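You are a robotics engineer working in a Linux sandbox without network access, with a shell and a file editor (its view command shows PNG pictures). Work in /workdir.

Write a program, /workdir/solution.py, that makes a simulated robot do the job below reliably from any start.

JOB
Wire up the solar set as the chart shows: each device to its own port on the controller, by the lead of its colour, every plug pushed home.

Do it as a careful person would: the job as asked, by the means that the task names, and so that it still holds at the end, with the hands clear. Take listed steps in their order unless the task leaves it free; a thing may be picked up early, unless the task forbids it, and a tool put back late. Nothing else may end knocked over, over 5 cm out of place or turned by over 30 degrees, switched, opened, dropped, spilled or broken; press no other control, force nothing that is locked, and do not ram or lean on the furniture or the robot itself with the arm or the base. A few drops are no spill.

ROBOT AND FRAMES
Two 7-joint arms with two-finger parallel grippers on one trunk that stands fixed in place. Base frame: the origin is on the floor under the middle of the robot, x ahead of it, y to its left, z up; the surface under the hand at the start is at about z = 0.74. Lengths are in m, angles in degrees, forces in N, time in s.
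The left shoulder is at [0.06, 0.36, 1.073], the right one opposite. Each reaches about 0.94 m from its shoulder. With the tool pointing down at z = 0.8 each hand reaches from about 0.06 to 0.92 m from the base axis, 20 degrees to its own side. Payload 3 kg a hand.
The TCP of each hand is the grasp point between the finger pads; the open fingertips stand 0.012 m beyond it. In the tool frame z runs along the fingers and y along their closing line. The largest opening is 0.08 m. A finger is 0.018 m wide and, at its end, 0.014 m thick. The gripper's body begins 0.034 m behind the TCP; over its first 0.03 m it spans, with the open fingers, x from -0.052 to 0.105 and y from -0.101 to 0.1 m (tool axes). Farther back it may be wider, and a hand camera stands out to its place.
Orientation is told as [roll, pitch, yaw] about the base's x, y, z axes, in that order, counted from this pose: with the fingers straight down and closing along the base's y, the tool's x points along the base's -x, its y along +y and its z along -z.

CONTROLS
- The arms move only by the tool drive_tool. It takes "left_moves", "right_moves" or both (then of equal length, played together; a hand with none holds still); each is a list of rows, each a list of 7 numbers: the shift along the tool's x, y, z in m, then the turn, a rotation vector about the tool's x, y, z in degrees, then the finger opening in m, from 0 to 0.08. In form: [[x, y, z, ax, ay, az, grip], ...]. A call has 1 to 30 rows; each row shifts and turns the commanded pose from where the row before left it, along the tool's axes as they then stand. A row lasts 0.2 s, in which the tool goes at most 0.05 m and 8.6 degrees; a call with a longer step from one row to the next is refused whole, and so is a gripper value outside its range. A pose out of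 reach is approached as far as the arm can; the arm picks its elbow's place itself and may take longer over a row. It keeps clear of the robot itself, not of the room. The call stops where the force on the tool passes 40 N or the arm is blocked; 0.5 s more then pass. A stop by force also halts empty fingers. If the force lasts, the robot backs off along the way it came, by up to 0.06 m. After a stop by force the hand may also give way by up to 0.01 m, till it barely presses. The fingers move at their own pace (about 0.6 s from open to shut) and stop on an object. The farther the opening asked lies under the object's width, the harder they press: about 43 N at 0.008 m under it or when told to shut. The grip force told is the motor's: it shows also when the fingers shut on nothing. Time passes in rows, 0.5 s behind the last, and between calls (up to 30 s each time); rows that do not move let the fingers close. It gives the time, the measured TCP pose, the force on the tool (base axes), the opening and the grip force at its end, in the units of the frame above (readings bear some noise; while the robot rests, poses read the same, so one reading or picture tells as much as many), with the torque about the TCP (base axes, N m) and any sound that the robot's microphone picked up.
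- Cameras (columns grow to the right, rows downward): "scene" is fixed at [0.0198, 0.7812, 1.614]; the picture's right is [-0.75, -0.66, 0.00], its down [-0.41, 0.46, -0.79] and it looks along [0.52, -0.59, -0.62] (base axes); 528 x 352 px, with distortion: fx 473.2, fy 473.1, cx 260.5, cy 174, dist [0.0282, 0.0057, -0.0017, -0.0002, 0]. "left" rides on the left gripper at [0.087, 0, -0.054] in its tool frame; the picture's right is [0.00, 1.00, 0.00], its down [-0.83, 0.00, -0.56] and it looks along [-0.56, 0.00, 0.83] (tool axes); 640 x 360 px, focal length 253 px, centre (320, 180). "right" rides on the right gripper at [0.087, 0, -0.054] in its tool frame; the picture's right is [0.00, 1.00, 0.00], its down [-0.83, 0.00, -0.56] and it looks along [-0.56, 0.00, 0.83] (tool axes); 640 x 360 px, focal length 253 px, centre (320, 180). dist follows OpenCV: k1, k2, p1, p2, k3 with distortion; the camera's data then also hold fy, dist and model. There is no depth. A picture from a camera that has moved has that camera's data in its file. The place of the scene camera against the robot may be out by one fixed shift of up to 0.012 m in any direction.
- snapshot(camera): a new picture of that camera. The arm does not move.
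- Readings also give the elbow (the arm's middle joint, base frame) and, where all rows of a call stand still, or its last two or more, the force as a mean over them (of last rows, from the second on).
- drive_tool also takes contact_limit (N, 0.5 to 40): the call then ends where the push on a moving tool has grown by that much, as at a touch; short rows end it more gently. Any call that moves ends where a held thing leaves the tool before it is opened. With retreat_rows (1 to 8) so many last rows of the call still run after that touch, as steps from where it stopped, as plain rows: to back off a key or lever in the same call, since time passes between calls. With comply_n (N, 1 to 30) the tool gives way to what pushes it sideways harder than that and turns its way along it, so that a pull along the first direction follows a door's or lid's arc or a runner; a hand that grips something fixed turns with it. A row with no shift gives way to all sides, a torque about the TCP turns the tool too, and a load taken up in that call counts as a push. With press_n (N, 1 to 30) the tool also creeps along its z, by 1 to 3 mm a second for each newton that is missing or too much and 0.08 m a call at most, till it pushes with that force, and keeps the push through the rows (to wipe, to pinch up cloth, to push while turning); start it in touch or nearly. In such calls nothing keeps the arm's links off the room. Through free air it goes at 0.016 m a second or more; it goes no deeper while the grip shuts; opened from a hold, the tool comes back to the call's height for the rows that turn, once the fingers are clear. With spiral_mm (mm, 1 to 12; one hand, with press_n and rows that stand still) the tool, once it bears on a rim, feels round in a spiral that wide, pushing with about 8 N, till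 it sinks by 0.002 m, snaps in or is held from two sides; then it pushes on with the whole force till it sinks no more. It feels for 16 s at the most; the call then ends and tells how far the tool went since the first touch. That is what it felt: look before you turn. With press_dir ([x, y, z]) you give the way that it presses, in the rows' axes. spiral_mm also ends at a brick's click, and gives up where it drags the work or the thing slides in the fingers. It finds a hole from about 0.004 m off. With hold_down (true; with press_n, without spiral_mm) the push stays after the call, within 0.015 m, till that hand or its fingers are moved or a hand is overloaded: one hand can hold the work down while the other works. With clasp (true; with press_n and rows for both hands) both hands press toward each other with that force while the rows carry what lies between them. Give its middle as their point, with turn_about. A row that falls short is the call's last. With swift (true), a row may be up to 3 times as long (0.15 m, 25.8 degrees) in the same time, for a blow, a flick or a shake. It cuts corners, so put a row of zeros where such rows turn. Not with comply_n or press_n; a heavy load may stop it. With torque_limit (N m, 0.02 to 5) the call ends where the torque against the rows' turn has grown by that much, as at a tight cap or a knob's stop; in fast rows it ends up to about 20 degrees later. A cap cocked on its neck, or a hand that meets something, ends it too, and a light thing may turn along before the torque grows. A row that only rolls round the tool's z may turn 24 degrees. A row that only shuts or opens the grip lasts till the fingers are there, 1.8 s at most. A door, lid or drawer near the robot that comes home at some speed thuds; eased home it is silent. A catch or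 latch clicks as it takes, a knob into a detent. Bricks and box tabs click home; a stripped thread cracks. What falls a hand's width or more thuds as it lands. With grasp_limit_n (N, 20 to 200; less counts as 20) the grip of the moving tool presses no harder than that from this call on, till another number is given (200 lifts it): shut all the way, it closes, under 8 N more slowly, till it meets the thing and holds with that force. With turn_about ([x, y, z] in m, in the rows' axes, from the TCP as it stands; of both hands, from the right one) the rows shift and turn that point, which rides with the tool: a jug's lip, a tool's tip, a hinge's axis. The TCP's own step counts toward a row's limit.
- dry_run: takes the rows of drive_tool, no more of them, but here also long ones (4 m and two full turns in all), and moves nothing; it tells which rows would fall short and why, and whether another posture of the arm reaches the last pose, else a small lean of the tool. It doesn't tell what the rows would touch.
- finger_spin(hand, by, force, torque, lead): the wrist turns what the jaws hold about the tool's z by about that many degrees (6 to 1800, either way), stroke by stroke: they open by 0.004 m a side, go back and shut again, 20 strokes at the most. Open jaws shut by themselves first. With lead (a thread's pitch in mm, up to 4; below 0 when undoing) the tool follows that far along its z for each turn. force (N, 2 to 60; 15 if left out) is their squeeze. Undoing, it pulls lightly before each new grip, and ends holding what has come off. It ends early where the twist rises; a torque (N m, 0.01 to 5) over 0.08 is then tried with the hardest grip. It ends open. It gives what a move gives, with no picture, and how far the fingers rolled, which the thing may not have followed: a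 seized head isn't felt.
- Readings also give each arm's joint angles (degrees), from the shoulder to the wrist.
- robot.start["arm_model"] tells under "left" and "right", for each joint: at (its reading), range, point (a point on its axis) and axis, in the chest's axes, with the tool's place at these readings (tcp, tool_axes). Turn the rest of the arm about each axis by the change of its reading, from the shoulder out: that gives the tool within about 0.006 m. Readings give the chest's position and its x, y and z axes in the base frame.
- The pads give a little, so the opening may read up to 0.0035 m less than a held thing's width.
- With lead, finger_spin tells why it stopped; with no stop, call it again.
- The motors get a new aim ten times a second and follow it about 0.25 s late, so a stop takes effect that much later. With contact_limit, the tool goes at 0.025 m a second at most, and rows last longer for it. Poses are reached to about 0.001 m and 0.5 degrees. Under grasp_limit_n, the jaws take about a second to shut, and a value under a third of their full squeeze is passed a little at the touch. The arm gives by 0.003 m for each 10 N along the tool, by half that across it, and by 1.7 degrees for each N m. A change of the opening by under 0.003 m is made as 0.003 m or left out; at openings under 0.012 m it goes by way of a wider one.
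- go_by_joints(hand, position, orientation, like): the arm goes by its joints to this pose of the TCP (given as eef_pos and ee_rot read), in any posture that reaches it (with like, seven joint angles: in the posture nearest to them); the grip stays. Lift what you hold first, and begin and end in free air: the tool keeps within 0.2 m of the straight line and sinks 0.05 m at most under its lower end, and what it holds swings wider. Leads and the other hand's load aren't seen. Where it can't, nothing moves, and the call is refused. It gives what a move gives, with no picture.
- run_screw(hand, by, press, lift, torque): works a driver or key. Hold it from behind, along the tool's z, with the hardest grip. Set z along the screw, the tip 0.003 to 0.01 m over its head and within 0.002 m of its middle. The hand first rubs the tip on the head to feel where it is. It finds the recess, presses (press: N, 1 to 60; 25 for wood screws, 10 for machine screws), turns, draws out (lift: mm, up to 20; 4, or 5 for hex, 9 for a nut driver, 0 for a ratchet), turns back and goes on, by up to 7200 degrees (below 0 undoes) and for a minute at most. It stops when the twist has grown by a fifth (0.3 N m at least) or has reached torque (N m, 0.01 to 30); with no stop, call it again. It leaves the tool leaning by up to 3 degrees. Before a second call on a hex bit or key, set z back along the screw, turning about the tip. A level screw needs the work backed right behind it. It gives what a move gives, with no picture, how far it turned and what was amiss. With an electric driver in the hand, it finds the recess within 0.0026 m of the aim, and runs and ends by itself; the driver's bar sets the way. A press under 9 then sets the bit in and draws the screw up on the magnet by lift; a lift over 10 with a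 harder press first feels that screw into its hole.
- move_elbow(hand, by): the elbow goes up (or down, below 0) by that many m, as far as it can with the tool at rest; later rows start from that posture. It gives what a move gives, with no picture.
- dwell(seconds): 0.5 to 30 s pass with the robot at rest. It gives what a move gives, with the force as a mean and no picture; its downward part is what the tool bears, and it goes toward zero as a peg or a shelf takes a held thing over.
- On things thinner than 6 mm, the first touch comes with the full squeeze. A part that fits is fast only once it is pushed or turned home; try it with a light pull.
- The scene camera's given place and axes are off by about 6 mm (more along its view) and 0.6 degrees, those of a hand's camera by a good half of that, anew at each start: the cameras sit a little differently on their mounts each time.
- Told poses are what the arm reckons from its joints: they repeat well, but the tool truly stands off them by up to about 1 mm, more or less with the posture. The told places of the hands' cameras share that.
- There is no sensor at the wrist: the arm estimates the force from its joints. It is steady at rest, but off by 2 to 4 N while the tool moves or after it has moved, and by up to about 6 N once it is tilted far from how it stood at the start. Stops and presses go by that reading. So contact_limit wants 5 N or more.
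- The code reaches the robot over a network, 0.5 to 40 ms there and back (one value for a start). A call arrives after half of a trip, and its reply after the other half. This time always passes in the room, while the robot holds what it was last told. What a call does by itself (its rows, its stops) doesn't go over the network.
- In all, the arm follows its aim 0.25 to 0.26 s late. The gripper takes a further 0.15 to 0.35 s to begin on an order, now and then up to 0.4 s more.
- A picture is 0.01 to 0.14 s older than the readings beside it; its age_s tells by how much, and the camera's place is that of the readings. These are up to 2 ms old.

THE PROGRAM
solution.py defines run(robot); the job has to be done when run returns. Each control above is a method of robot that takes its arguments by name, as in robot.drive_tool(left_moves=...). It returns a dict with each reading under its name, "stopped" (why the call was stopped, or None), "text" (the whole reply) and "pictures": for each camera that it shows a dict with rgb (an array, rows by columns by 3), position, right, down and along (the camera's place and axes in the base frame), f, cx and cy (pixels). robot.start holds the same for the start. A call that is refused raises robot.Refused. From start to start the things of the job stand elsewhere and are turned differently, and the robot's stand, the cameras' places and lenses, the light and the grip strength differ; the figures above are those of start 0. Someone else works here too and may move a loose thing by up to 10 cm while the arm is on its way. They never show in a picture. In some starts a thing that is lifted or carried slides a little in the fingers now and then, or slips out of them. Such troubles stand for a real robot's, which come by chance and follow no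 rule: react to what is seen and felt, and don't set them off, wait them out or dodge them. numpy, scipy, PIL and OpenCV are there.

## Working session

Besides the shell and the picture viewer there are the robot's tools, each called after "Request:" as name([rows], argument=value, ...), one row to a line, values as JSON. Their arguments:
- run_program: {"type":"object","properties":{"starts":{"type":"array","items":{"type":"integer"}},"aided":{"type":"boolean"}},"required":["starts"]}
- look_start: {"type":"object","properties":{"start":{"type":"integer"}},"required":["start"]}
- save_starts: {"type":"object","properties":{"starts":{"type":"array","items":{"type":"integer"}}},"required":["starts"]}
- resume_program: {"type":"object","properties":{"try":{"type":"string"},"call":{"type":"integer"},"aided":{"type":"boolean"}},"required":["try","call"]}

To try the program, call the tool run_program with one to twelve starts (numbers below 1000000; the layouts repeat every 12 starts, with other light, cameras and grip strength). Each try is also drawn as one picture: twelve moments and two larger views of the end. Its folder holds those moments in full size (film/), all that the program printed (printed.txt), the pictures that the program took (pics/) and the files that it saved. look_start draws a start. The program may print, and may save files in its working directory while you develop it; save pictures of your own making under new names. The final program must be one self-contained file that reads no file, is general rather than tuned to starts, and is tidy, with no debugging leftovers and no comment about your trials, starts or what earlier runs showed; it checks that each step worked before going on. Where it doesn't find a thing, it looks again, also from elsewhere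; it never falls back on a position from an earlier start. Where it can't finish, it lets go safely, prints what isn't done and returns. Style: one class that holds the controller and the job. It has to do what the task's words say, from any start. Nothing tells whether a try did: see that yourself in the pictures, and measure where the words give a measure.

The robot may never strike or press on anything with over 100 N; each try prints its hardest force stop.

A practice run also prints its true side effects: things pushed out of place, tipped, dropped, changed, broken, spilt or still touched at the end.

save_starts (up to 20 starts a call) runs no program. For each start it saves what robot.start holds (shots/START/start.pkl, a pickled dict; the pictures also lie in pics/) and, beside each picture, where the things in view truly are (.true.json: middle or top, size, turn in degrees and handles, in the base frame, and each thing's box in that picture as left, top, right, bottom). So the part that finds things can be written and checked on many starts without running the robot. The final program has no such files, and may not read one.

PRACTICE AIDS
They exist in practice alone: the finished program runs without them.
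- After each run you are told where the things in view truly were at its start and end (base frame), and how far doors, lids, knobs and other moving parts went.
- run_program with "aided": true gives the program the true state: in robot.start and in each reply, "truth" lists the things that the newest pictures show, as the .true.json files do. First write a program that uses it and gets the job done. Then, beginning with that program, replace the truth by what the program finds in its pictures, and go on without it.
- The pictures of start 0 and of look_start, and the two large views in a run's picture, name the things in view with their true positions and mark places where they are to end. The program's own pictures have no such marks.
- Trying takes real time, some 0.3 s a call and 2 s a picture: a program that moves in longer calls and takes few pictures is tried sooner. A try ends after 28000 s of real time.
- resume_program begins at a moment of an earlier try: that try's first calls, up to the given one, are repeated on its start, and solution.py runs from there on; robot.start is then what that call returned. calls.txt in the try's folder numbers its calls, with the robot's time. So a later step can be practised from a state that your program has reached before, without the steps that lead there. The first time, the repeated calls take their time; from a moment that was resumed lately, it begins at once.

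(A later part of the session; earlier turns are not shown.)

```bash
cd /workdir; cat src/b_job.py
```

```text
# ---------------------------------------------------------------------------------------------- poses

def pose(position, yaw, tilt):
    return Record(position=np.array(position, float), yaw=float(yaw), tilt=float(tilt), axes=attitude(yaw, tilt))


def shifted(start, shift):
    return pose(start.position + shift, start.yaw, start.tilt)


def raised(start, height):
    return shifted(start, UP * max(height - start.position[2], 0.0))


def wrist_yaw(hand, yaw):
    """The yaw as the hand's wrist can turn to it."""
    return wrapped(yaw, -80.0 * SIDE[hand])


def overreach(hand, position, axes):
    """By how much a pose lies beyond the arm's easy reach, and the level way back toward the shoulder."""
    back = np.array([0.06, 0.36 * SIDE[hand], 1.073]) - position + 0.207 * axes[:, 2]
    along = back @ axes[:, 2]
    return np.hypot(along, np.linalg.norm(back - along * axes[:, 2]) - 0.088) - 0.67, unit(back * [1, 1, 0])


def within_reach(hand, goal):
    for _ in range(4):
        excess, back = overreach(hand, goal.position, goal.axes)
        goal = shifted(goal, back * max(excess, 0.0))
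    return goal


def strain(hand, goal):
    """A cost for poses near the end of the arm's reach or of the wrist's turn."""
    excess = overreach(hand, goal.position, goal.axes)[0]
    if excess > 0.025:
        return np.inf
    return max(excess + 0.03, 0.0) * 30 + max(abs(goal.yaw + 80.0 * SIDE[hand]) - 150, 0.0) / 20


def between(hand, start, goal, step, turn):
    """Evenly spaced poses after start up to goal."""
    shift, swing = goal.position - start.position, np.array([goal.yaw - start.yaw, goal.tilt - start.tilt])
    count = int(max(np.linalg.norm(shift) / step, np.linalg.norm(swing) / turn)) + 1
    poses = [pose(start.position + shift * k / count, *([start.yaw, start.tilt] + swing * k / count)) for k in range(1, count + 1)]
    return [within_reach(hand, each) for each in poses[:-1]] + poses[-1:] if np.linalg.norm(swing) > 15 else poses


def rows_through(start, poses, opening, step=0.049, turn=8.5):
    """Rows for drive_tool that lead from start through the poses."""
    rows = []
    for before, after in zip([start] + poses, poses):
        shift, swing = after.position - before.position, Rotation.from_matrix(before.axes.T @ after.axes).as_rotvec()
        count = int(max(np.linalg.norm(shift) / step, np.degrees(np.linalg.norm(swing)) / turn)) + 1
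        for k in range(count):
            axes = before.axes @ Rotation.from_rotvec(swing * k / count).as_matrix()
            rows.append((axes.T @ shift / count).tolist() + (np.degrees(swing) / count).tolist() + [opening])
    return rows


def as_held(plug, grasp):
    """A plug's middle and axis in the tool frame, once the fingers have shut on it and lined it up."""
    flat = np.array([1.0, 0.0, 1.0])
    return Record(centre=(plug.centre - grasp.position) @ grasp.axes * flat, axis=unit(plug.axes[:, 0] @ grasp.axes * flat))


def upright_over(socket, held, yaw, height=0.0):
    """The pose in which a held plug points straight down, its tip at a height over the socket."""
    tilt = np.degrees(np.arctan2(held.axis[0], held.axis[2]))
    return pose(socket + UP * height - attitude(yaw, tilt) @ (held.centre + PIN_TIP * held.axis), yaw, tilt)


class SolarWiring:
    """Drives the two arms and does the job."""

    WIDE, AJAR = 0.08, 0.03         # finger openings: to look, and around a plug
    TRAVEL, CARRY = 0.21, 0.16      # heights of the TCP over the table: empty, and with a plug
    SPAN = 0.41                     # how far apart a lead's plugs may be

    def __init__(self, robot):
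        self.robot = robot
        self.readings = robot.start
        self.yaw = dict.fromkeys(HANDS, 0.0)
        self.opening = {hand: min(float(robot.start[hand + '_opening']), self.WIDE) for hand in HANDS}
        self.mounts = {hand: np.zeros(6) for hand in HANDS}
        self.gains = {}
        self.table = 0.74
        self.centre = None                                  # of the controller's top
        self.bench = None
        self.sockets = {}                                   # (colour, 'port' or 'device') -> place
        self.solids = []
        self.seated = {}                                    # the same keys -> axes of the plug that sits there
        self.views, self.plugs, self.cables = [], {}, {}    # the last survey
        self.setbacks = dict.fromkeys(COLOURS, 0)
        self.palm_points = edge_points(PALM)

    # ------------------------------------------------------------------------------------------ moving

    def where(self, hand):
        axes = Rotation.from_euler('xyz', self.readings[hand + '_ee_rot'], degrees=True).as_matrix() @ attitude(0, 0)
        here = pose(self.readings[hand + '_eef_pos'], wrapped(bearing(axes[:, 1]) - 90, self.yaw[hand]),
                    np.degrees(np.arctan2(-axes[2, 0], -axes[2, 2])))
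        here.axes = axes
        return here

    def course(self, hand, goals, step, turn):
        return [each for start, goal in zip([self.where(hand)] + goals, goals) for each in between(hand, start, goal, step, turn)]

    def move(self, routes, step=0.045, **options):
        """Leads one hand or both through their lists of poses. True if they arrived."""
        courses = {hand: self.course(hand, goals, step, 8.0) for hand, goals in routes.items()}
        longest = max(len(course) for course in courses.values())
        rows = {hand: rows_through(self.where(hand), course + course[-1:] * (longest - len(course)), self.opening[hand])
                for hand, course in courses.items()}
        count = max(len(each) for each in rows.values()) + 1
        for hand in rows:
            rows[hand] += [[0.0] * 6 + [self.opening[hand]]] * (count - len(rows[hand]))
        for first in range(0, count, 20):
            self.readings = self.robot.drive_tool(**{hand + '_moves': rows[hand][first:first + 20] for hand in rows}, **options)
            for hand in rows:
                self.yaw[hand] = self.where(hand).yaw
            if self.readings['stopped']:
                return False
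        return all(self.is_at(hand, goals[-1], 0.008) for hand, goals in routes.items())

    def is_at(self, hand, goal, margin):
        here = self.where(hand)
        turn = Rotation.from_matrix(here.axes.T @ goal.axes).magnitude()
        return np.linalg.norm(here.position - goal.position) < margin and turn < 10 * margin

    def rest(self):
        self.readings = self.robot.dwell(seconds=0.5)

    def set_fingers(self, hand, opening):
        self.opening[hand] = opening
        self.readings = self.robot.drive_tool(**{hand + '_moves': [[0.0] * 6 + [opening]] * 4})
        return self.readings[hand + '_opening']

    def route_to(self, hand, goal, height):
        """Up, across and down."""
        here = self.where(hand)
        return [raised(here, self.table + height), within_reach(hand, raised(goal, self.table + height)), goal]

    def can_follow(self, hand, goals):
        """Asks the robot whether the arm reaches all along a route."""
        for step, turn in ((0.12, 30), (0.25, 60)):
            rows = rows_through(self.where(hand), self.course(hand, goals, step, turn), self.opening[hand], 1.0, 90)
            if len(rows) <= 30:
                try:
                    return 'fall short' not in self.robot.dry_run(**{hand + '_moves': rows})['text']
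                except self.robot.Refused:
                    return False
        return False

    def parking(self, hand):
        return pose([0.36, 0.46 * SIDE[hand], 1.12], 0, 0)

    def park(self, *hands):
        away = [hand for hand in hands if not self.is_at(hand, self.parking(hand), 0.01)]
        if away and not self.move({hand: self.route_to(hand, self.parking(hand), self.TRAVEL) for hand in away}):
            for hand in away:
                self.unwind(hand)

    def unwind(self, hand):
        """Takes a raised arm to its parking place by its joints, in the posture it began with."""
        if not self.is_at(hand, self.parking(hand), 0.01):
            self.move({hand: [raised(self.where(hand), self.table + 0.3)]})
        try:
            self.readings = self.robot.go_by_joints(hand=hand, position=self.parking(hand).position.tolist(), orientation=[0, 0, 0],
                                                    like=list(self.robot.start[hand + '_joint angles']))
            self.yaw[hand] = 0.0
        except self.robot.Refused:
            pass

    # ------------------------------------------------------------------------------------------ looking

    def as_view(self, hand, picture):
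        view = Record(hand=hand, rgb=picture['rgb'].astype(np.float32), f=picture['f'], centre=np.array([picture['cx'], picture['cy']]),
                      told_position=np.array(picture['position']), told_axes=np.array([picture[k] for k in ('right', 'down', 'along')]),
                      tool=self.where(hand), opening=self.readings[hand + '_opening'])
        return remount(view, self.mounts[hand])

    def photograph(self, *hands):
        self.rest()
        return [self.as_view(hand, self.robot.snapshot(camera=hand)['pictures'][hand]) for hand in hands]

    def interpret(self, view):
        """Adds to a view what hides the table in it, what could be taken for a lead, and the leads' colours."""
        size = view.rgb.shape[:2]
        view.cover = np.zeros(size, np.float32)
        lookalike = {colour: np.ones(size, np.uint8) for colour in COLOURS}
        pixels = np.stack(np.meshgrid(np.arange(size[1]), np.arange(size[0])), -1)
        ways = rays(view, pixels)
        ground = view.position + ways * ((self.table - view.position[2]) / np.minimum(ways[..., 2:], -1e-3))
        bare = ((ground[..., :2] > self.bench[0::2]) & (ground[..., :2] < self.bench[1::2])).all(-1)
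        for mask in lookalike.values():
            mask[bare] = 0
        for box, colours in sorted(self.solids, key=lambda solid: solid[0][5]):
            paint(view, view.cover, corners(box), box[5])
            for colour, mask in lookalike.items():
                paint(view, mask, corners(box), int(colour in colours))
        for key, axes in self.seated.items():
            middle = self.sockets[key] + UP * HALF_LENGTH
            paint(view, view.cover, middle + PLUG_BODY @ axes.T, middle[2] + HALF_LENGTH, 1)
        for finger in np.split(finger_boxes(view.opening, view.opening), 2):
            points = np.vstack([corners(box) for box in finger] + [corners(finger[-1]) - [0, 0, 0.015]])
            paint(view, view.cover, view.tool.position + points @ view.tool.axes.T, 9.0)
        view.lookalike = {colour: mask > 0 for colour, mask in lookalike.items()}
        wood = view.rgb[bare & (view.cover == 0)]
        wood = np.median(wood, 0) if len(wood) > 5000 else WOOD
        gain = self.gains.setdefault(view.hand, WOOD / wood * wood[1] / WOOD[1])
        view.shares = colour_shares(view.rgb * (gain * WOOD[1] / wood[1]).astype(np.float32), bare & (view.cover == 0))
        return view

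    def lookout(self, hand, eye, yaw, tilt):
        """The pose that puts the hand's camera at eye: counted from the controller, y toward the hand's side."""
        yaw *= SIDE[hand]
        return within_reach(hand, pose(self.centre + np.multiply(eye, [1, SIDE[hand], 1]) - attitude(yaw, tilt) @ CAMERA, yaw, tilt))

    def look_at(self, hand, target, yaw, tilt, distance):
        """One picture of a place, given as for lookout."""
        goal = self.lookout(hand, target - distance * attitude(yaw, tilt) @ GAZE, yaw, tilt)
        self.move({hand: [goal] if self.where(hand).position[2] < self.table + 0.3 else self.route_to(hand, goal, 0.0)})
        return self.photograph(hand)

    def overview(self):
        """Four pictures of the table: each hand takes one of its own side and one of the middle."""
        views = []
        self.opening = dict.fromkeys(HANDS, self.WIDE)
        first = min(HANDS, key=lambda hand: SIDE[hand] * (self.where(hand).position[1] - self.centre[1]))
        for middle in sorted(HANDS, key=lambda hand: hand != first):
            goals = {hand: self.lookout(hand, (-0.18, 0.06, 0.28), 0, -8) if hand == middle
                     else self.lookout(hand, (-0.04, 0.29, 0.29), 0, -24) for hand in HANDS}
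            if not self.move({hand: self.route_to(hand, goals[hand], self.TRAVEL) for hand in HANDS}):
                for hand in HANDS:
                    self.unwind(hand)
                self.move({hand: [goals[hand]] for hand in HANDS})
            views += self.photograph(*HANDS)
        return views

    def find_controller(self):
        """Finds the row of five ports, from further places if the first pictures don't show it."""
        views = [self.as_view(hand, self.robot.start['pictures'][hand]) for hand in HANDS]
        grid = level_grid(0.4, 0.9, -0.5, 0.5, self.table + PORT_HEIGHT, 0.001)
        for x, y in ((0.42, 0.15), (0.36, 0.25), (0.5, 0.12), (None, None)):
            rows = [sum(np.roll(cv2.dilate(ring_map(view, grid), np.ones((5, 5))), round(k * PORT_PITCH * 1000), 1) for k in range(-2, 3))
                    for view in views]
            best = max(rows, key=np.max)
            if best.max() > 4.1:
                self.centre = grid[np.unravel_index(best.argmax(), best.shape)]
                return True
            if x is not None:
                self.move({hand: [pose([x, SIDE[hand] * y - 0.05, 1.05], 0, -10)] for hand in HANDS})
                views = self.photograph(*HANDS)
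        return False

    def measure_set(self):
        """Measures the ten sockets and the cameras' mounts together, and tells the devices apart."""
        views = self.overview()
        for spread in (0.0, 0.04, -0.04):
            for hand, other in (HANDS, HANDS[::-1]):
                self.park(other)
                for x, y, yaw, tilt, distance in ((0.1, 0.18, 35, 10, 0.23), (0.05, 0.04, -25, 0, 0.2), (0.08, 0.08, -100, -10, 0.22),
                                                  (0.08, 0.04, -180, -34, 0.23), (0.14, 0.26, -180, -34, 0.21), (0.13, 0.25, -60, -5, 0.21)):
                    views += self.look_at(hand, np.array([x, y + spread, 0.0]), yaw, tilt, distance)
            for view in views:
                view.rings = getattr(view, 'rings', None) or find_rings(view, self.centre)
            self.mounts, points = adjust_bundle(views, self.centre)
            if len(points) == 2 * len(CHART) and self.name_sockets(points, views):
                return True
        return False

    def name_sockets(self, points, views):
        """Sorts the sockets into ports and devices; a device is known by its colour and height."""
        points = points[np.argsort(np.linalg.norm((points - self.centre) * [1, 0.5, 0], axis=1))]
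        ports, others = sorted(points[:5], key=lambda point: -point[1]), points[5:]
        if np.abs(np.linalg.norm(np.diff(ports, axis=0), axis=1) - PORT_PITCH).max() > 0.003:
            return False
        around = np.array([[0.019 * heading(angle) for angle in range(-30, 121, 10)]])
< truncated lines 283-389 >
...t = []
        for cost, yaw in sorted(found):
            if all(abs(yaw - other) > 10 for _, other in best):
                best.append((cost, yaw))
        return best[:3]

    def other_end(self, plug):
        """Where the other plug of the same lead is, if that is known."""
        ends = [other.centre for other in self.plugs[plug.colour] if other is not plug]
        return next(iter(ends + [self.sockets[key] for key in self.seated if key[0] == plug.colour]), None)

    def plan_connection(self, colour):
        """The best ways to take a plug of this colour as it lies and push it into an open socket."""
        plans = []
        for plug, hand in itertools.product(self.plugs[colour], HANDS):
            for way in self.grasps(hand, plug, ((-45, 0.0), (-40, 0.6), (-50, 0.6))):
                for key in self.open_sockets(colour):
                    other = self.other_end(plug)
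                    tug = 0.0 if other is None or len(self.open_sockets(colour)) == 1 else np.linalg.norm(self.sockets[key] - other)
                    extra = 2.0 * (key[1] == 'port') + 3 * np.linalg.norm(self.sockets[key] - plug.centre) + 40 * max(tug - 0.36, 0)
                    for cost, yaw in self.insertions(hand, key, as_held(plug, way.pose), plug):
                        plans.append(Record(cost=way.cost + cost + extra, hand=hand, plug=plug, way=way, key=key, yaw=yaw))
        return sorted(plans, key=lambda plan: plan.cost)

    def resting_places(self, plug):
        """Places and directions in which to lay a plug so that a hand can then connect it, the best first."""
        held = Record(centre=np.array([0.005, 0.0, 0.011]), axis=unit([1.0, 0.0, 1.0]))
        other, things = self.other_end(plug), self.obstacles(plug)
        keys = self.open_sockets(plug.colour)[-1:]
        hands = [hand for hand in HANDS if any(self.insertions(hand, key, held, plug) for key in keys)]
        foreign = np.vstack([things.hard] + [points for colour, points in self.cables.items() if colour != plug.colour])
        places = []
        for spot in level_grid(*(self.bench + [0.06, -0.1, 0.1, -0.1]), self.table + HALF_WIDTH, 0.025).reshape(-1, 3):
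            room = np.linalg.norm((foreign - spot)[:, :2], axis=1).min()
            span = 0.3 if other is None else np.linalg.norm(spot - other)
            if room < 0.025 or span > self.SPAN - 0.03 or span < 0.07 or box_distance(spot[None], things.boxes)[0] < 0.04:
                continue
            anchored = len(self.open_sockets(plug.colour)) == 1 and other is not None
            natural = bearing(spot - other) if anchored else bearing(plug.axes[:, 0])
            for turn, hand in itertools.product((0, 25, -25, 50, -50, 80, -80), hands):
                laid = Record(colour=plug.colour, centre=spot, axes=plug_axes(heading(natural + turn)), hand=hand)
                laid.cost = (strain(hand, self.grasp_pose(hand, laid, -45, 0, 0.005, 0.003)) * 2 + (turn / 40) ** 2 + 30 * max(0.07 - room, 0)
                             + (12 * abs(span - 0.28) if anchored else 10 * np.linalg.norm(spot - plug.centre))
                             + 25 * max(self.bench[0] + 0.1 - spot[0], 0) + 60 * max(0.06 - np.linalg.norm(spot - plug.centre), 0))
                if laid.cost < np.inf:
                    places.append(laid)
        best = []
        for laid in sorted(places, key=lambda each: each.cost)[:400]:
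            if len(best) > 11 and laid.cost > best[11].cost:
                break
            laid.cost += self.crowding(self.grasp_pose(laid.hand, laid, -45, 0, 0.005, 0.003), things, 0.06, 2 * HALF_WIDTH)
            if laid.cost < np.inf:
                best = sorted(best + [laid], key=lambda each: each.cost)
        return best[:40]

    def plan_transfer(self, colour):
        """The best ways to move a plug of this colour to a better place, by its body or else by its cable."""
        plans = []
        for plug in self.plugs[colour]:
            places, things = self.resting_places(plug), self.obstacles(plug)
            for hand in HANDS:
                ways = self.grasps(hand, plug, ((-20, 0.0), (0, 0.2), (-45, 0.3), (15, 0.6)))
                for way, laid in itertools.product(ways + self.cable_grasps(hand, plug), places):
                    if way.style:
                        goal = self.grasp_pose(hand, laid, way.style[0], 0, way.style[2], way.style[3] + 0.001)
                    else:
                        spot = laid.centre - way.length * laid.axes[:, 0]
                        goal = pose(np.r_[spot[:2], self.table + 0.02], wrist_yaw(hand, bearing(laid.axes[:, 0]) + way.turn), way.pose.tilt)
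                    cost = way.cost + laid.cost + strain(hand, goal) + abs(goal.yaw - way.pose.yaw) / 90
                    if cost < np.inf:
                        plans.append(Record(cost=cost, hand=hand, plug=plug, way=way, laid=laid, goal=goal, things=things))
        best = []
        for plan in sorted(plans, key=lambda each: each.cost)[:200]:
            if len(best) > 5 and plan.cost > best[5].cost:
                break
            plan.cost += self.crowding(plan.goal, plan.things, self.AJAR)
            if plan.cost < np.inf:
                best = sorted(best + [plan], key=lambda each: each.cost)
        return best

    def cable_grasps(self, hand, plug):
        """The ways in which a hand can take a plug's cable where it lies on the table, the best first."""
        points, things, found = trace_cable(self.views, plug, self.table), self.obstacles(), []
        for k in range(4, len(points) - 3, 2):
            along, length = points[k - 2] - points[k + 2], TAIL + 0.006 * k
            own = box_distance((things.soft - points[k]) @ plug_axes(unit(along)), np.array([[-0.03, 0.03, -0.007, 0.007, -0.01, 0.01]])) < 0
            rest = Record(boxes=things.boxes, hard=things.hard, soft=things.soft[~own])
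            for turn, tilt in itertools.product((0, 180), (0, 12, -12)):
                drop = 0.012 * np.cos(np.radians(tilt)) + 0.009 * abs(np.sin(np.radians(tilt)))
                goal = pose(np.r_[points[k, :2], self.table + drop + 0.001], wrist_yaw(hand, bearing(along) + turn), tilt)
                cost = 3 + 15 * length + abs(tilt) / 20 + strain(hand, goal)
                if cost < np.inf:
                    cost += self.crowding(goal, rest, 0.022, 0.004)
                if cost < np.inf:
                    found.append(Record(cost=cost, style=None, pose=goal, opening=0.022, length=length, turn=turn))
        return sorted(found, key=lambda each: each.cost)[:2]

    def first_in_reach(self, plans, goal_of):
        """The first plan whose whole route the arm can follow."""
        for plan in plans[:8]:
            self.park(*[hand for hand in HANDS if hand != plan.hand])
            goal, over = goal_of(plan), raised(plan.way.pose, self.table + self.CARRY)
            if self.can_follow(plan.hand, self.route_to(plan.hand, plan.way.pose, self.TRAVEL)
                               + [over, within_reach(plan.hand, raised(goal, self.table + self.CARRY)), goal]):
                return plan
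        return None

    # ------------------------------------------------------------------------------------------ handling

    def withdraw(self, hand):
        """Opens the fingers a little and takes the hand back and up."""
        self.set_fingers(hand, max(self.opening[hand], self.AJAR - 0.003))
        here = self.where(hand)
        back = shifted(here, -0.035 * here.axes[:, 2])
        self.move({hand: [back, within_reach(hand, raised(back, self.table + self.TRAVEL))]}, step=0.025)

    def pick(self, hand, plug, way):
        """Takes a plug and lifts it. Gives how it sits in the hand, or None with the hand empty."""
        self.opening[hand] = way.opening + 0.012
        if not self.move({hand: self.route_to(hand, shifted(way.pose, 0.045 * UP), self.TRAVEL)}):
            return None
        view = self.interpret(*self.photograph(hand))
        seen = fit_plug([view], plug.colour, plug.centre, plug.axes, LYING_SLACK)
        if seen.views:
            if seen.fill < 0.7 or seen.spill > 0.35 or np.linalg.norm(seen.centre - plug.centre) > 0.012:
                return None
            plug = seen
        grasp = self.grasp_pose(hand, plug, *way.style)
        grasp = pose(grasp.position, wrapped(grasp.yaw, way.pose.yaw), grasp.tilt)
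        self.opening[hand] = way.opening
        self.move({hand: [shifted(grasp, 0.03 * UP)]})
        self.rest()
        if self.move({hand: [grasp]}, step=0.005, contact_limit=10) or self.is_at(hand, grasp, 0.003):
            held = as_held(plug, self.where(hand))
            width = self.set_fingers(hand, 0.0)
            if 0.0105 < width < 0.0155:
                self.move({hand: [shifted(self.where(hand), 0.05 * UP)]}, step=0.02)
                held = self.inspect(hand, plug.colour, held)
                if held:
                    return held
                self.move({hand: [shifted(grasp, 0.002 * UP)]}, step=0.005, contact_limit=10)
        self.withdraw(hand)
        return None

    def inspect(self, hand, colour, held):
        """Measures how the plug sits between the fingers. None if it isn't there as it should be."""
        view = self.interpret(*self.photograph(hand))
        tool = view.tool
        if not 0.0105 < view.opening < 0.0155:
            return None
        view.cover[view.cover < 9] = 0
        view.lookalike[colour] = np.zeros_like(view.lookalike[colour])
        plug = fit_plug([view], colour, tool.position + tool.axes @ held.centre, plug_axes(tool.axes @ held.axis, tool.axes[:, 1]),
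                        (0.004, 0.001, 0.0003, 0.005, 0.01, 0.02))
        return as_held(plug, tool) if plug.fill > 0.6 else None

    def insert(self, hand, key, held, yaw):
        """Carries the held plug to its socket and pushes it in until it clicks. True if it is home."""
        socket = self.sockets[key]
        if not self.move({hand: self.route_to(hand, upright_over(socket, held, yaw, 0.03), self.CARRY)}, step=0.03):
            return False
        for offset in ((0, 0, 0), (0.005, 0, 0), (-0.005, 0, 0)):
            held = self.inspect(hand, key[0], held)
            if not held:
                return False
            goal = upright_over(socket + attitude(yaw, 0) @ offset, held, yaw, 0.005)
            self.move({hand: [goal]}, step=0.005, contact_limit=10)
            if self.press_home(hand, socket, held):
                tool = self.where(hand)
                self.seated[key] = plug_axes(-UP, tool.axes[:, 1])
                return True
            self.move({hand: [upright_over(socket, held, yaw, 0.03)]}, step=0.01)
        return False

    def press_home(self, hand, socket, held):
        for force, options in ((25, {'spiral_mm': 5}), (30, {})):
            down = (-UP @ self.where(hand).axes).tolist()
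            self.readings = self.robot.drive_tool(**{hand + '_moves': [[0.0] * 7] * 8}, press_n=force, press_dir=down, **options)
            tool = self.where(hand)
            tip = tool.position + tool.axes @ (held.centre + PIN_TIP * held.axis) - socket
            if 'snap' in self.readings['text'].split('heard')[-1] and 'heard' in self.readings['text']:
                return True
            if tip[2] > -0.003 or np.linalg.norm(tip[:2]) > 0.012:
                return False
        return False

    def put_back(self, hand, way):
        """Lays whatever the hand still holds down where it was taken from."""
        if self.readings[hand + '_opening'] > 0.002:
            self.move({hand: self.route_to(hand, shifted(way.pose, 0.03 * UP), self.CARRY)}, step=0.03)
            self.move({hand: [shifted(way.pose, 0.002 * UP)]}, step=0.005, contact_limit=10)
        self.withdraw(hand)

    def connect(self, plan):
        held = self.pick(plan.hand, plan.plug, plan.way)
        if not held:
            return False
        if self.insert(plan.hand, plan.key, held, plan.yaw):
            self.withdraw(plan.hand)
            return True
        self.put_back(plan.hand, plan.way)
        return False

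    def transfer(self, plan):
        hand, way = plan.hand, plan.way
        if way.style:
            if not self.pick(hand, plan.plug, way):
                return False
            route = self.route_to(hand, shifted(plan.goal, 0.025 * UP), self.CARRY - 0.03)
        else:
            if not self.pick_cable(hand, way):
                return False
            height = min(way.length + 0.03, self.CARRY)
            over = shifted(plan.goal, plan.laid.axes[:, 0] * max(way.length - 0.05, 0))
            route = self.route_to(hand, raised(over, self.table + height), height) + [shifted(plan.goal, 0.015 * UP)]
        done = self.move({hand: route}, step=0.025)
        if done:
            self.move({hand: [plan.goal]}, step=0.005, contact_limit=10)
            self.withdraw(hand)
        else:
            self.put_back(hand, way)
        return done

    def pick_cable(self, hand, way):
        self.opening[hand] = way.opening
        if self.move({hand: self.route_to(hand, shifted(way.pose, 0.025 * UP), self.TRAVEL)}):
            self.rest()
            self.move({hand: [way.pose]}, step=0.005, contact_limit=8)
            if self.is_at(hand, way.pose, 0.004) and 0.001 < self.set_fingers(hand, 0.0) < 0.007:
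                return True
        self.withdraw(hand)
        return False

    # ------------------------------------------------------------------------------------------ the job

    def advance(self, colour):
        """Does the next thing that this lead needs. None if nothing can be done for it now, else whether it worked."""
        connections = self.plan_connection(colour)
        plan = self.first_in_reach(connections, lambda each: upright_over(self.sockets[each.key], as_held(each.plug, each.way.pose), each.yaw, -0.01))
        if plan:
            return self.connect(plan)
        plan = self.first_in_reach(self.plan_transfer(colour), lambda each: each.goal)
        return self.transfer(plan) if plan else None

    def wire_up(self):
        if self.find_controller() and self.measure_set():
            for _ in range(30):
                todo = sorted((colour for colour in ORDER if self.open_sockets(colour)), key=lambda colour: self.setbacks[colour] // 3)
                if not todo:
                    break
                self.survey()
                for colour in todo:
                    outcome = self.advance(colour)
                    if outcome is not None:
                        self.setbacks[colour] += not outcome
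                        break
                else:
                    break
            self.survey()
        self.park(*HANDS)
        missing = [f'{colour} lead at the {CHART[colour] if end == "device" else "controller"}' for colour in COLOURS for _, end in self.open_sockets(colour)]
        print('Not done: ' + ', '.join(missing) if missing else 'All five leads are plugged in.')


def run(robot):
    SolarWiring(robot).wire_up()
```

```bash
cd /workdir; cat src/z_debug.py; cat dev/off.py; cat dev/kin.py; cat dev/sv.py; cat dev/hv.py; ls runs; ls dev
```

```text
# ======================================================================= practice only
import pickle, time, traceback
np.set_printoptions(precision=4, suppress=True, linewidth=200)
_LOG = []
class Tap:
    def __init__(s, robot):
        s.r = robot; s.start = robot.start; s.Refused = robot.Refused; s.n = 0; s.t = 0.0; s.truth = robot.start.get('truth'); s.pics = 0
    def __getattr__(s, name):
        def call(**kw):
            r = getattr(s.r, name)(**kw); s.n += 1; s.t = r.get('t', s.t)
            if name == 'snapshot': s.truth = r.get('truth'); s.pics += 1
            if name == 'dry_run' and 'fall short' in r['text']: log('   dry:', r['text'][:230].replace('\n', ' '))
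            if name != 'dry_run' and (r.get('stopped') or 'heard' in r['text']):
                log('   ', name, {k: v for k, v in kw.items() if 'moves' not in k and k != 'press_dir'}, 'STOP', str(r.get('stopped'))[:90], [l[:90] for l in r['text'].split('\n') if 'heard' in l or 'first touch' in l])
            return r
        return call
def log(*a):
    with open('log.txt', 'a') as f: f.write(f'[{TAP.n} {TAP.t:.0f}s] ' + ' '.join(str(x) for x in a) + '\n')
def mm(v): return np.round(np.asarray(v) * 1000, 1).tolist()
_fit = fit_plug
def fit_plug(*a):
    global LASTFIT
    LASTFIT = _fit(*a); return LASTFIT
class Debug(SolarWiring):
    def rel(s, p): return np.round((np.asarray(p) - np.r_[s.centre[:2], s.table]) * 1000).astype(int).tolist()
    def true(s, colour, near):
        c = [np.array(t['centre']) for t in TAP.truth or [] if t['name'] == colour + ' plug']
        return min(c, key=lambda x: np.linalg.norm(x - near)) if c else None
    def keep(s, tag, views, **extra):
        d = dict(state={k: v for k, v in s.__dict__.items() if k not in ('robot', 'views', 'readings')}, truth=TAP.truth, readings={k: v for k, v in s.readings.items() if k not in ('pictures', 'arm_model', 'truth')},
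                 views=[{**{k: v for k, v in w.__dict__.items() if k not in ('shares', 'cover', 'lookalike')}, 'rgb': cv2.imencode('.png', w.rgb.astype(np.uint8))[1]} for w in views], **extra)
        pickle.dump(d, open(f'k{TAP.n:04d}_{tag}.pkl', 'wb'))
    def photograph(s, *h):
        s.lastviews = super().photograph(*h); return s.lastviews
    def keep_last(s, tag, **extra):
        v = s.__dict__.pop('lastviews', []); s.keep(tag, v, **extra)
    def move(s, routes, **kw):
        ok = super().move(routes, **kw)
        if not ok:
            for h, g in routes.items():
                w = s.where(h); log('   move failed', h, 'off', mm(w.position - g[-1].position), round(w.yaw - g[-1].yaw), round(w.tilt - g[-1].tilt), 'goal', g[-1].position, round(g[-1].yaw), 'F', s.readings[h + '_wrist_force'], 'q', s.readings[h + '_joint angles'])
        return ok
    def measure_set(s):
        ok = super().measure_set(); log('set', ok, s.centre, {k[0]: s.rel(v) for k, v in s.sockets.items() if k[1] == 'device'}); return ok
    def survey(s, *a, **k):
        super().survey(*a, **k); s.__dict__.pop('lastviews', None); s.keep('survey', s.views)
        log('SURVEY', ' '.join(f'{c[0]}{s.rel(p.centre)}@{bearing(p.axes[:, 0]):.0f}' for c in COLOURS for p in s.plugs[c]), 'missing', [c for c in COLOURS if len(s.plugs[c]) < len(s.open_sockets(c))])
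    def advance(s, colour):
        r = super().advance(colour); log('=>', colour, r); STEPS.append(colour[0] + {True: '+', False: '-', None: '?'}[r]); return r
    def connect(s, p):
        log('CONNECT', p.key, p.hand, s.rel(p.plug.centre), 'style', p.way.style, round(p.way.opening, 3), f'gcost {p.way.cost:.1f} cost {p.cost:.1f} yaw {p.way.pose.yaw:.0f}->{p.yaw}'); return super().connect(p)
    def transfer(s, p):
        log('TRANSFER', p.plug.colour, p.hand, s.rel(p.plug.centre), 'style', p.way.style or f'cable {p.way.length:.3f}', 'to', s.rel(p.laid.centre), f'@{bearing(p.laid.axes[:, 0]):.0f} gcost {p.way.cost:.1f} cost {p.cost:.1f}'); return super().transfer(p)
    def set_fingers(s, h, o):
        w = super().set_fingers(h, o)
        if o == 0: log('   shut', w, s.readings[h + '_finger_force'])
        return w
    def pick(s, h, plug, way):
        r = super().pick(h, plug, way)
        if not r: log('   pick failed', f'fill {LASTFIT.fill:.2f} spill {LASTFIT.spill:.2f}', mm(LASTFIT.centre - plug.centre)); s.keep_last('pickfail', plug=plug)
        return r
    def inspect(s, h, colour, held):
        r = super().inspect(h, colour, held); w = s.where(h); t = s.true(colour, w.position); A = plug_axes(held.axis, (0, 1, 0)); f = LASTFIT
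        log('   held prior', mm(held.centre @ A), 'fit', r and mm(r.centre @ A), r and round(float(np.degrees(np.arctan2(r.axis[0], r.axis[2]))), 1), 'true', None if t is None else mm((t - w.position) @ w.axes @ A), f'fill {f.fill:.2f} spill {f.spill:.2f} tail {f.tail:.2f} open {s.readings[h + "_opening"]}')
        s.keep_last('held', colour=colour, held=held, hand=h); return r
    def press_home(s, h, socket, held):
        t0 = TAP.t; r = super().press_home(h, socket, held); w = s.where(h)
        log('   press', r, 'tip', mm((w.position + w.axes @ (held.centre + PIN_TIP * held.axis) - socket) @ attitude(w.yaw, 0) * [-1, 1, -1]), f'{TAP.t - t0:.1f}s', 'F', s.readings[h + '_wrist_force']); return r
def run(robot):
    global TAP, STEPS
    TAP = Tap(robot); STEPS = []; job = Debug(TAP); t = time.time()
    try: job.wire_up()
    except Exception: log(traceback.format_exc()); print(traceback.format_exc()[-600:])
    print(' '.join(STEPS), f'{TAP.t:.0f}s real {time.time() - t:.0f}s')
import sys,pickle,glob,time; sys.path.insert(0,'/workdir')
import importlib.util
src=open('/workdir/src/a_head.py').read()+open('/workdir/src/b_job.py').read()
exec(compile(src,'job','exec'),globals())
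from u import sheet
np.set_printoptions(precision=4, suppress=True, linewidth=200)
def mm(v): return np.round(np.asarray(v) * 1000, 1).tolist()
def rel(s,p): return np.round((np.asarray(p) - np.r_[s.centre[:2], s.table]) * 1000).astype(int).tolist()
def job_from(f):
    d=pickle.load(open(f,'rb'));st=pickle.load(open('/workdir/shots/0/start.pkl','rb'))
    j=SolarWiring(Record(start=st));j.__dict__.update({k:v for k,v in d['state'].items() if k!='palm_points'});j.readings=d['readings']
    j.views=[j.interpret(Record(**{**w,'rgb':cv2.imdecode(w['rgb'],1).astype(np.float32)})) for w in d['views']]
    return j,d
def pic(v): return np.ascontiguousarray(np.clip(v.rgb,0,255).astype(np.uint8)[::-1,::-1,::-1])
BGR=dict(red=(0,0,255),yellow=(0,255,255),blue=(255,80,0),white=(255,255,255),green=(0,255,0))
def topmap(j,res=0.0015):
    x0,y0=j.centre[0]+0.22,j.centre[1]+0.5;im=np.full((int(0.45/res),int(1/res),3),60,np.uint8)
    P=lambda p:(int((y0-p[1])/res),int((x0-p[0])/res))
    for b,_ in j.solids: cv2.rectangle(im,P(b[[0,2]]),P(b[[1,3]]),(120,120,120),1)
    for k,s in j.sockets.items(): cv2.circle(im,P(s),7,BGR[k[0]],-1 if k in j.seated else 1)
    for c,pts in j.cables.items():
        for p in pts[np.argsort(pts[:,2])]: cv2.circle(im,P(p),1,tuple(int(x*(0.5 if p[2]<j.table+0.008 else 1)) for x in BGR[c]),-1)
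    for c,ps in j.plugs.items():
        for p in ps: cv2.arrowedLine(im,P(p.centre-0.02*p.axes[:,0]),P(p.centre+0.03*p.axes[:,0]),(255,0,255),1,tipLength=0.3)
    return im,P
def files(run,tag=''): return sorted(glob.glob(f'/workdir/runs/{run}/k*{tag}*.pkl'))
from u import *
S0=pickle.load(open('/workdir/shots/0/start.pkl','rb'))
def RR(yaw, tilt=0.0): return Rot.from_euler('ZY', [yaw, -tilt], degrees=True).as_matrix() @ R0
def fk(h,q):
    m=S0['arm_model'][h]; q=np.atleast_2d(q); N=len(q)
    R=np.tile(np.eye(3),(N,1,1)); t=np.tile(np.array(S0['chest position']),(N,1)); P=[];A=[]
    for i in range(7):
        p=np.array(m['point'][i]);a=np.array(m['axis'][i])
        P.append(R@p+t);A.append(R@a)
        Ri=Rot.from_rotvec(np.radians(q[:,i]-m['at'][i])[:,None]*a).as_matrix()
        t=t+np.einsum('nij,nj->ni',R,p-Ri@p);R=R@Ri
    return R@np.array(m['tcp'])+t,R@np.array(m['tool_axes']).T,np.stack(P,1),np.stack(A,1)
def ik(h,p,R,q,it=60,gain=0.3):
    rng=np.array(S0['arm_model'][h]['range']);q=np.array(np.atleast_2d(q),float)
    for k in range(it):
        x,Q,P,A=fk(h,q)
        e=np.hstack([p-x,0.3*Rot.from_matrix(R@Q.transpose(0,2,1)).as_rotvec()])
        J=np.concatenate([np.cross(A,x[:,None]-P),0.3*A],2).transpose(0,2,1)
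        Ji=J.transpose(0,2,1)@np.linalg.inv(J@J.transpose(0,2,1)+1e-4*np.eye(6))
        z=np.clip(rng[:,0]+25-q,0,None)-np.clip(q-rng[:,1]+25,0,None)
        z=np.radians(z)*gain*(k<it-8)
        dq=np.einsum('nij,nj->ni',Ji,e-np.einsum('nij,nj->ni',J,z))+z
        q=np.clip(q+np.clip(np.degrees(dq),-12,12),rng[:,0],rng[:,1])
    return q,np.linalg.norm(e,axis=1),np.minimum(q-rng[:,0],rng[:,1]-q).min(1)
if __name__=='__main__':
    print(fk('left',[55.9,52.0,-27.6,118.0,8.3,-27.3,27.6])[0])
    for C in [(0.675,-0.03),(0.615,-0.115)]:
      for name,h,d,z in [('p0','left',(0,0.087),0.777),('p2','left',(0,0),0.777),('p4','left',(0,-0.087),0.777),('panel','left',(0.148,0.353),0.767),('batt','left',(0.148,0.18),0.807),('lamp','left',(0.148,0),0.767),('radio','left',(0.148,-0.18),0.78),('p1','right',(0,0.0435),0.777),('p3','right',(0,-0.0435),0.777),('lamp','right',(0.148,0),0.767),('radio','right',(0.148,-0.18),0.78),('pump','right',(0.148,-0.35),0.767)]:
        out=[]
        for yaw in range(-90,91,15):
            R=RR(yaw,45);p=np.array([C[0]+d[0],C[1]+d[1],z])-R@[0.004,0,0.0205]
            q0=np.array([[15,20,0,120,0,20,15+(yaw if h=='left' else -yaw)]],float)
            q,e,m=ik(h,p,R,q0,gain=0.0)
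            out.append(f'{yaw}:'+('--' if e[0]>0.002 else f'{m[0]:.0f}'))
        print(C,name,h,' '.join(out))
from off import *
# usage: sv.py run tag first count [cols] [view]
run,tag,a,n=sys.argv[1],sys.argv[2],int(sys.argv[3]),int(sys.argv[4]);cols=int(sys.argv[5]) if len(sys.argv)>5 else 3
ims=[]
for f in [f for f in files(run,tag) if int(f.split('/k')[-1][:4])>=a][:n]:
    d=pickle.load(open(f,'rb'));V=d['views']
    if len(sys.argv)>6: W=[V[int(k)] for k in sys.argv[6]]
    else: W=[min(V,key=lambda w:abs(w['position'][1]-d['state']['centre'][1]-0.03))]
    for w in W:
        im=np.ascontiguousarray(cv2.imdecode(w['rgb'],1)[::-1,::-1,::-1]);cv2.putText(im,f.split('/k')[-1][:4],(5,350),0,0.8,(0,255,255),2);ims.append(im)
sheet(ims,cols,'a')
from off import *
ims=[]
for a in sys.argv[1:]:
    run,n=a.split(':');f=glob.glob(f'/workdir/runs/{run}/k{int(n):04d}*')[0];d=pickle.load(open(f,'rb'))
    im=np.ascontiguousarray(cv2.imdecode(d['views'][0]['rgb'],1)[::-1,::-1,::-1][20:300,200:440]);cv2.putText(im,n,(5,270),0,0.6,(0,255,255),2);ims.append(im)
sheet(ims,6,'a',1.3)
002_start0
003_start0
004_start0
006_start20
007_start12
007_start13
007_start14
007_start18
007_start22
007_start23
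008_start0
008_start10
008_start2
008_start8
base.py
c1.py
cal.pkl
e1.py
e2.py
e3.py
e4.py
e5.py
hv.py
k1.py
kin.py
off.py
p1.py
p2.py
p3.py
q1.py
r1.py
sv.py
u.py
```

```bash
cd /workdir; sed -n 278,396p src/b_job.py; cat dev/u.py
```

```text
        points = points[np.argsort(np.linalg.norm((points - self.centre) * [1, 0.5, 0], axis=1))]
        ports, others = sorted(points[:5], key=lambda point: -point[1]), points[5:]
        if np.abs(np.linalg.norm(np.diff(ports, axis=0), axis=1) - PORT_PITCH).max() > 0.003:
            return False
        around = np.array([[0.019 * heading(angle) for angle in range(-30, 121, 10)]])
        tops = np.array([np.median([np.median(sample(view, view.rgb, point + around)[0], 0) for view in views
                                    if any(np.linalg.norm(project(view, point) - ring) < 3 for ring in view.rings)], 0) for point in others])
        left, devices = list(range(len(others))), {}
        for name, mark in (('radio', tops[:, 0] - tops[:, 2]), ('pump', tops[:, 2] - tops[:, 0]), ('battery', others[:, 2]),
                           ('lamp', tops.min(1)), ('panel', -tops.max(1))):
            left.sort(key=lambda k: mark[k])
            devices[name] = others[left.pop()]
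        self.centre = np.mean(ports, 0)
        self.table = self.centre[2] - PORT_HEIGHT
        self.bench = BENCH + self.centre[[0, 0, 1, 1]]
        for port, (colour, name) in zip(ports, CHART.items()):
            self.sockets[colour, 'port'], self.sockets[colour, 'device'] = port, devices[name]
        parts = [(self.centre, CONTROLLER, 'white')] + [(devices[name], *part) for name in DEVICES for part in DEVICES[name]]
        self.solids = [(self.box_at(origin, box), colours.split()) for origin, box, colours in parts]
        return True

    def box_at(self, origin, box):
        return np.r_[box[:4] + origin[[0, 0, 1, 1]], self.table, origin[2] + box[4]]

    def survey(self, more=()):
        """Finds the loose plugs and the run of the cables."""
        self.views = [self.interpret(view) for view in self.overview() + list(more)]
        heights = self.table + HALF_WIDTH + np.array([0.0, 0.012, 0.024, PORT_HEIGHT])
        self.plugs = {colour: find_plugs(self.views, colour, self.bench, heights)[:len(self.open_sockets(colour))]
                      if self.open_sockets(colour) else [] for colour in COLOURS}
        self.cables = find_cables(self.views, self.bench + [0, 0.03, 0, 0], self.table)

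    def open_sockets(self, colour):
        return [(colour, end) for end in ('device', 'port') if (colour, end) not in self.seated]

    # ------------------------------------------------------------------------------------------ planning

    def obstacles(self, plug=None):
        """What a hand has to keep clear of: fixed boxes, other plugs and cables, all but the plug it goes for."""
        ground = np.r_[self.centre[:2], self.table]
        boxes = np.array([box for box, _ in self.solids] + [self.box_at(ground, box) for box in SURROUNDINGS])
        others = [(other.centre, other.axes) for plugs in self.plugs.values() for other in plugs if other is not plug]
        others += [(self.sockets[key] + UP * HALF_LENGTH, axes) for key, axes in self.seated.items()]
        shape = np.vstack([PLUG_BODY, PLUG_BODY[:4] * [0, 1, 1], [[PIN_TIP, 0, 0], [-TAIL, 0, 0], [-0.021, 0, 0]]])
        hard = np.vstack([np.full((1, 3), 9.0)] + [middle + shape @ axes.T for middle, axes in others])
        soft = [np.full((1, 3), 9.0)]
        for colour, points in self.cables.items():
            if plug is not None and colour == plug.colour:
                points = points[box_distance((points - plug.centre) @ plug.axes, np.array([[-0.04, 0.02, -0.012, 0.012, -0.02, 0.03]])) > 0]
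            soft.append(points)
        return Record(boxes=boxes, hard=hard, soft=np.vstack(soft))

    def crowding(self, goal, things, opening, narrowest=None):
        """A cost for how near a hand comes to things on its way down to a pose; infinite if it would hit one."""
        fingers = finger_boxes(opening if narrowest is None else narrowest, opening)
        palm = goal.position + self.palm_points @ goal.axes.T
        tips = goal.position + np.vstack([corners(box) for box in fingers]) @ goal.axes.T
        points = np.vstack([palm, tips])
        near = things.boxes[((things.boxes[:, 0::2] < points.max(0) + 0.02) & (things.boxes[:, 1::2] > points.min(0) - 0.02)).all(1)]
        fixed = min(box_distance(points, near).min() if len(near) else 1.0, palm[:, 2].min() - self.table)
        if fixed < 0.004:
            return np.inf
        hard, soft = (points[np.linalg.norm(points - goal.position, axis=1) < 0.16] for points in (things.hard, things.soft))
        lifts = np.array([0.0, 0.012, 0.03, 0.06])[:, None, None] * UP
        plugs = box_distance((hard - goal.position - lifts) @ goal.axes, np.vstack([fingers, PALM])).min(initial=1.0)
        if plugs < 0.0005:
            return np.inf
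        local = (soft - goal.position - lifts) @ goal.axes
        pinched = (box_distance(local[0], finger_boxes(0.0, opening)) < 0.001).sum()
        brushed = (box_distance(local, np.vstack([fingers, PALM])) < 0.003).any(0).sum()
        return max(0.012 - fixed, 0) * 200 + max(0.006 - plugs, 0) * 300 + 0.6 * min(pinched, 12) + 0.35 * np.sqrt(brushed)

    def grasp_pose(self, hand, plug, tilt, skew, back, lift):
        """The pose that takes a plug by its sides, the camera on the pin's side."""
        axis = plug.axes[:, 0]
        tilt += np.degrees(np.arcsin(-axis[2]))
        drop = 0.012 * np.cos(np.radians(tilt)) + 0.009 * abs(np.sin(np.radians(tilt)))
        position = plug.centre - back * axis + UP * (drop - HALF_WIDTH + lift)
        position[2] = max(position[2], self.table + drop + lift)
        return pose(position, wrist_yaw(hand, bearing(-axis) + skew), tilt)

    def grasps(self, hand, plug, tilts):
        """The ways in which a hand can take a plug, the best first."""
        things, found = self.obstacles(plug), []
        for (tilt, tilt_cost), skew, back, lift, opening in itertools.product(
                tilts, (0, 15, -15, 28, -28), (0.005, 0.0, 0.009), (0.003, 0.0055), (self.AJAR, 0.023)):
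            cost = tilt_cost + (skew / 18) ** 2 + abs(back - 0.005) * 100 + (lift - 0.003) * 300 + (self.AJAR - opening) * 100
            found.append(Record(cost=cost, style=(tilt, skew, back, lift), opening=opening + 0.0004 * abs(skew), checked=False))
        best = []
        for way in sorted(found, key=lambda each: each.cost):
            if len(best) > 2 and way.cost > best[2].cost:
                break
            way.pose = self.grasp_pose(hand, plug, *way.style)
            way.cost += strain(hand, way.pose)
            if way.cost < np.inf:
                way.cost += self.crowding(way.pose, things, way.opening, 2 * HALF_WIDTH)
            if way.cost < np.inf:
                best = sorted(best + [way], key=lambda each: each.cost)
        return best[:3]

    def insertions(self, hand, key, held, plug=None):
        """The yaws at which a hand can push a plug into a socket, each with its cost, the best first."""
        socket, things, found = self.sockets[key], self.obstacles(plug), []
        outward = bearing(socket - [0.06, 0.36 * SIDE[hand], 0])
        for yaw in range(-90, 91, 5):
            goal = upright_over(socket, held, yaw, HALF_LENGTH - PIN_TIP)
            cost = strain(hand, goal) + 1.5 * max(1 - abs(yaw - outward) / 35, 0) + abs(yaw) / 90
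            if cost < np.inf:
                cost += self.crowding(goal, things, self.AJAR, 2 * HALF_WIDTH)
            if cost < np.inf:
                found.append((cost, yaw))
        best = []
        for cost, yaw in sorted(found):
            if all(abs(yaw - other) > 10 for _, other in best):
                best.append((cost, yaw))
        return best[:3]

    def other_end(self, plug):
        """Where the other plug of the same lead is, if that is known."""
import pickle, cv2, numpy as np, glob, sys
def load(run):
    f = glob.glob(f'/workdir/runs/{run}*/shots.pkl')[0]
    return pickle.load(open(f,'rb'))
def bgr(p, flip=True):
    im = p['rgb'][:,:,::-1]
    if im.shape[1]==640 and flip: im = im[::-1,::-1]
    return np.ascontiguousarray(im)
def sheet(ims, cols, out, scale=1):
    h=max(i.shape[0] for i in ims); w=max(i.shape[1] for i in ims)
    rows=(len(ims)+cols-1)//cols
    S=np.zeros((rows*h,cols*w,3),np.uint8)
    for k,i in enumerate(ims):
        S[(k//cols)*h:(k//cols)*h+i.shape[0],(k%cols)*w:(k%cols)*w+i.shape[1]]=i
    if scale!=1: S=cv2.resize(S,None,fx=scale,fy=scale,interpolation=cv2.INTER_CUBIC if scale>1 else cv2.INTER_AREA)
    cv2.imwrite('/workdir/v/'+out+'.png',S)
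from scipy.spatial.transform import Rotation as Rot
np.set_printoptions(precision=4, suppress=True, linewidth=200)
R0 = np.diag([-1.0, 1.0, -1.0])
def rot_of(rpy): return Rot.from_euler('xyz', rpy, degrees=True).as_matrix() @ R0
def axes(p): return np.array([p['right'],p['down'],p['along']])
def proj(p,X):
    c=(np.asarray(X)-p['position'])@axes(p).T
    return np.stack([p['cx']+p['f']*c[...,0]/c[...,2],p['cy']+p['f']*c[...,1]/c[...,2]],-1)
def ray(p,uv):
    d=np.array([(uv[0]-p['cx'])/p['f'],(uv[1]-p['cy'])/p['f'],1])@axes(p); return d/np.linalg.norm(d)
def plane(p,o,a,b,na,nb,res):
    "ortho image: columns along a, rows along b, centred on o"
    U,V=np.meshgrid((np.arange(na)-na/2)*res,(np.arange(nb)-nb/2)*res)
    X=np.asarray(o)+U[...,None]*np.asarray(a)+V[...,None]*np.asarray(b)
    uv=proj(p,X).astype(np.float32)
    return cv2.remap(np.ascontiguousarray(p['rgb'][:,:,::-1]),uv[...,0],uv[...,1],cv2.INTER_CUBIC)
def tri(obs):
    A=np.zeros((3,3));b=np.zeros(3)
    for p,uv in obs:
        d=ray(p,uv);M=np.eye(3)-np.outer(d,d);A+=M;b+=M@p['position']
    X=np.linalg.solve(A,b)
    return X,[float(np.linalg.norm(proj(p,X)-uv).round(1)) for p,uv in obs]
def grid(im,res,step=0.01):
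    h,w=im.shape[:2];o=im.copy();n=step/res
    for k in range(-40,41):
        c=(0,0,255) if k==0 else ((0,255,255) if k%5==0 else (255,255,0))
        cv2.line(o,(int(w/2+k*n),0),(int(w/2+k*n),h),c);cv2.line(o,(0,int(h/2+k*n)),(w,int(h/2+k*n)),c)
    return cv2.addWeighted(im,0.7,o,0.3,0)
```

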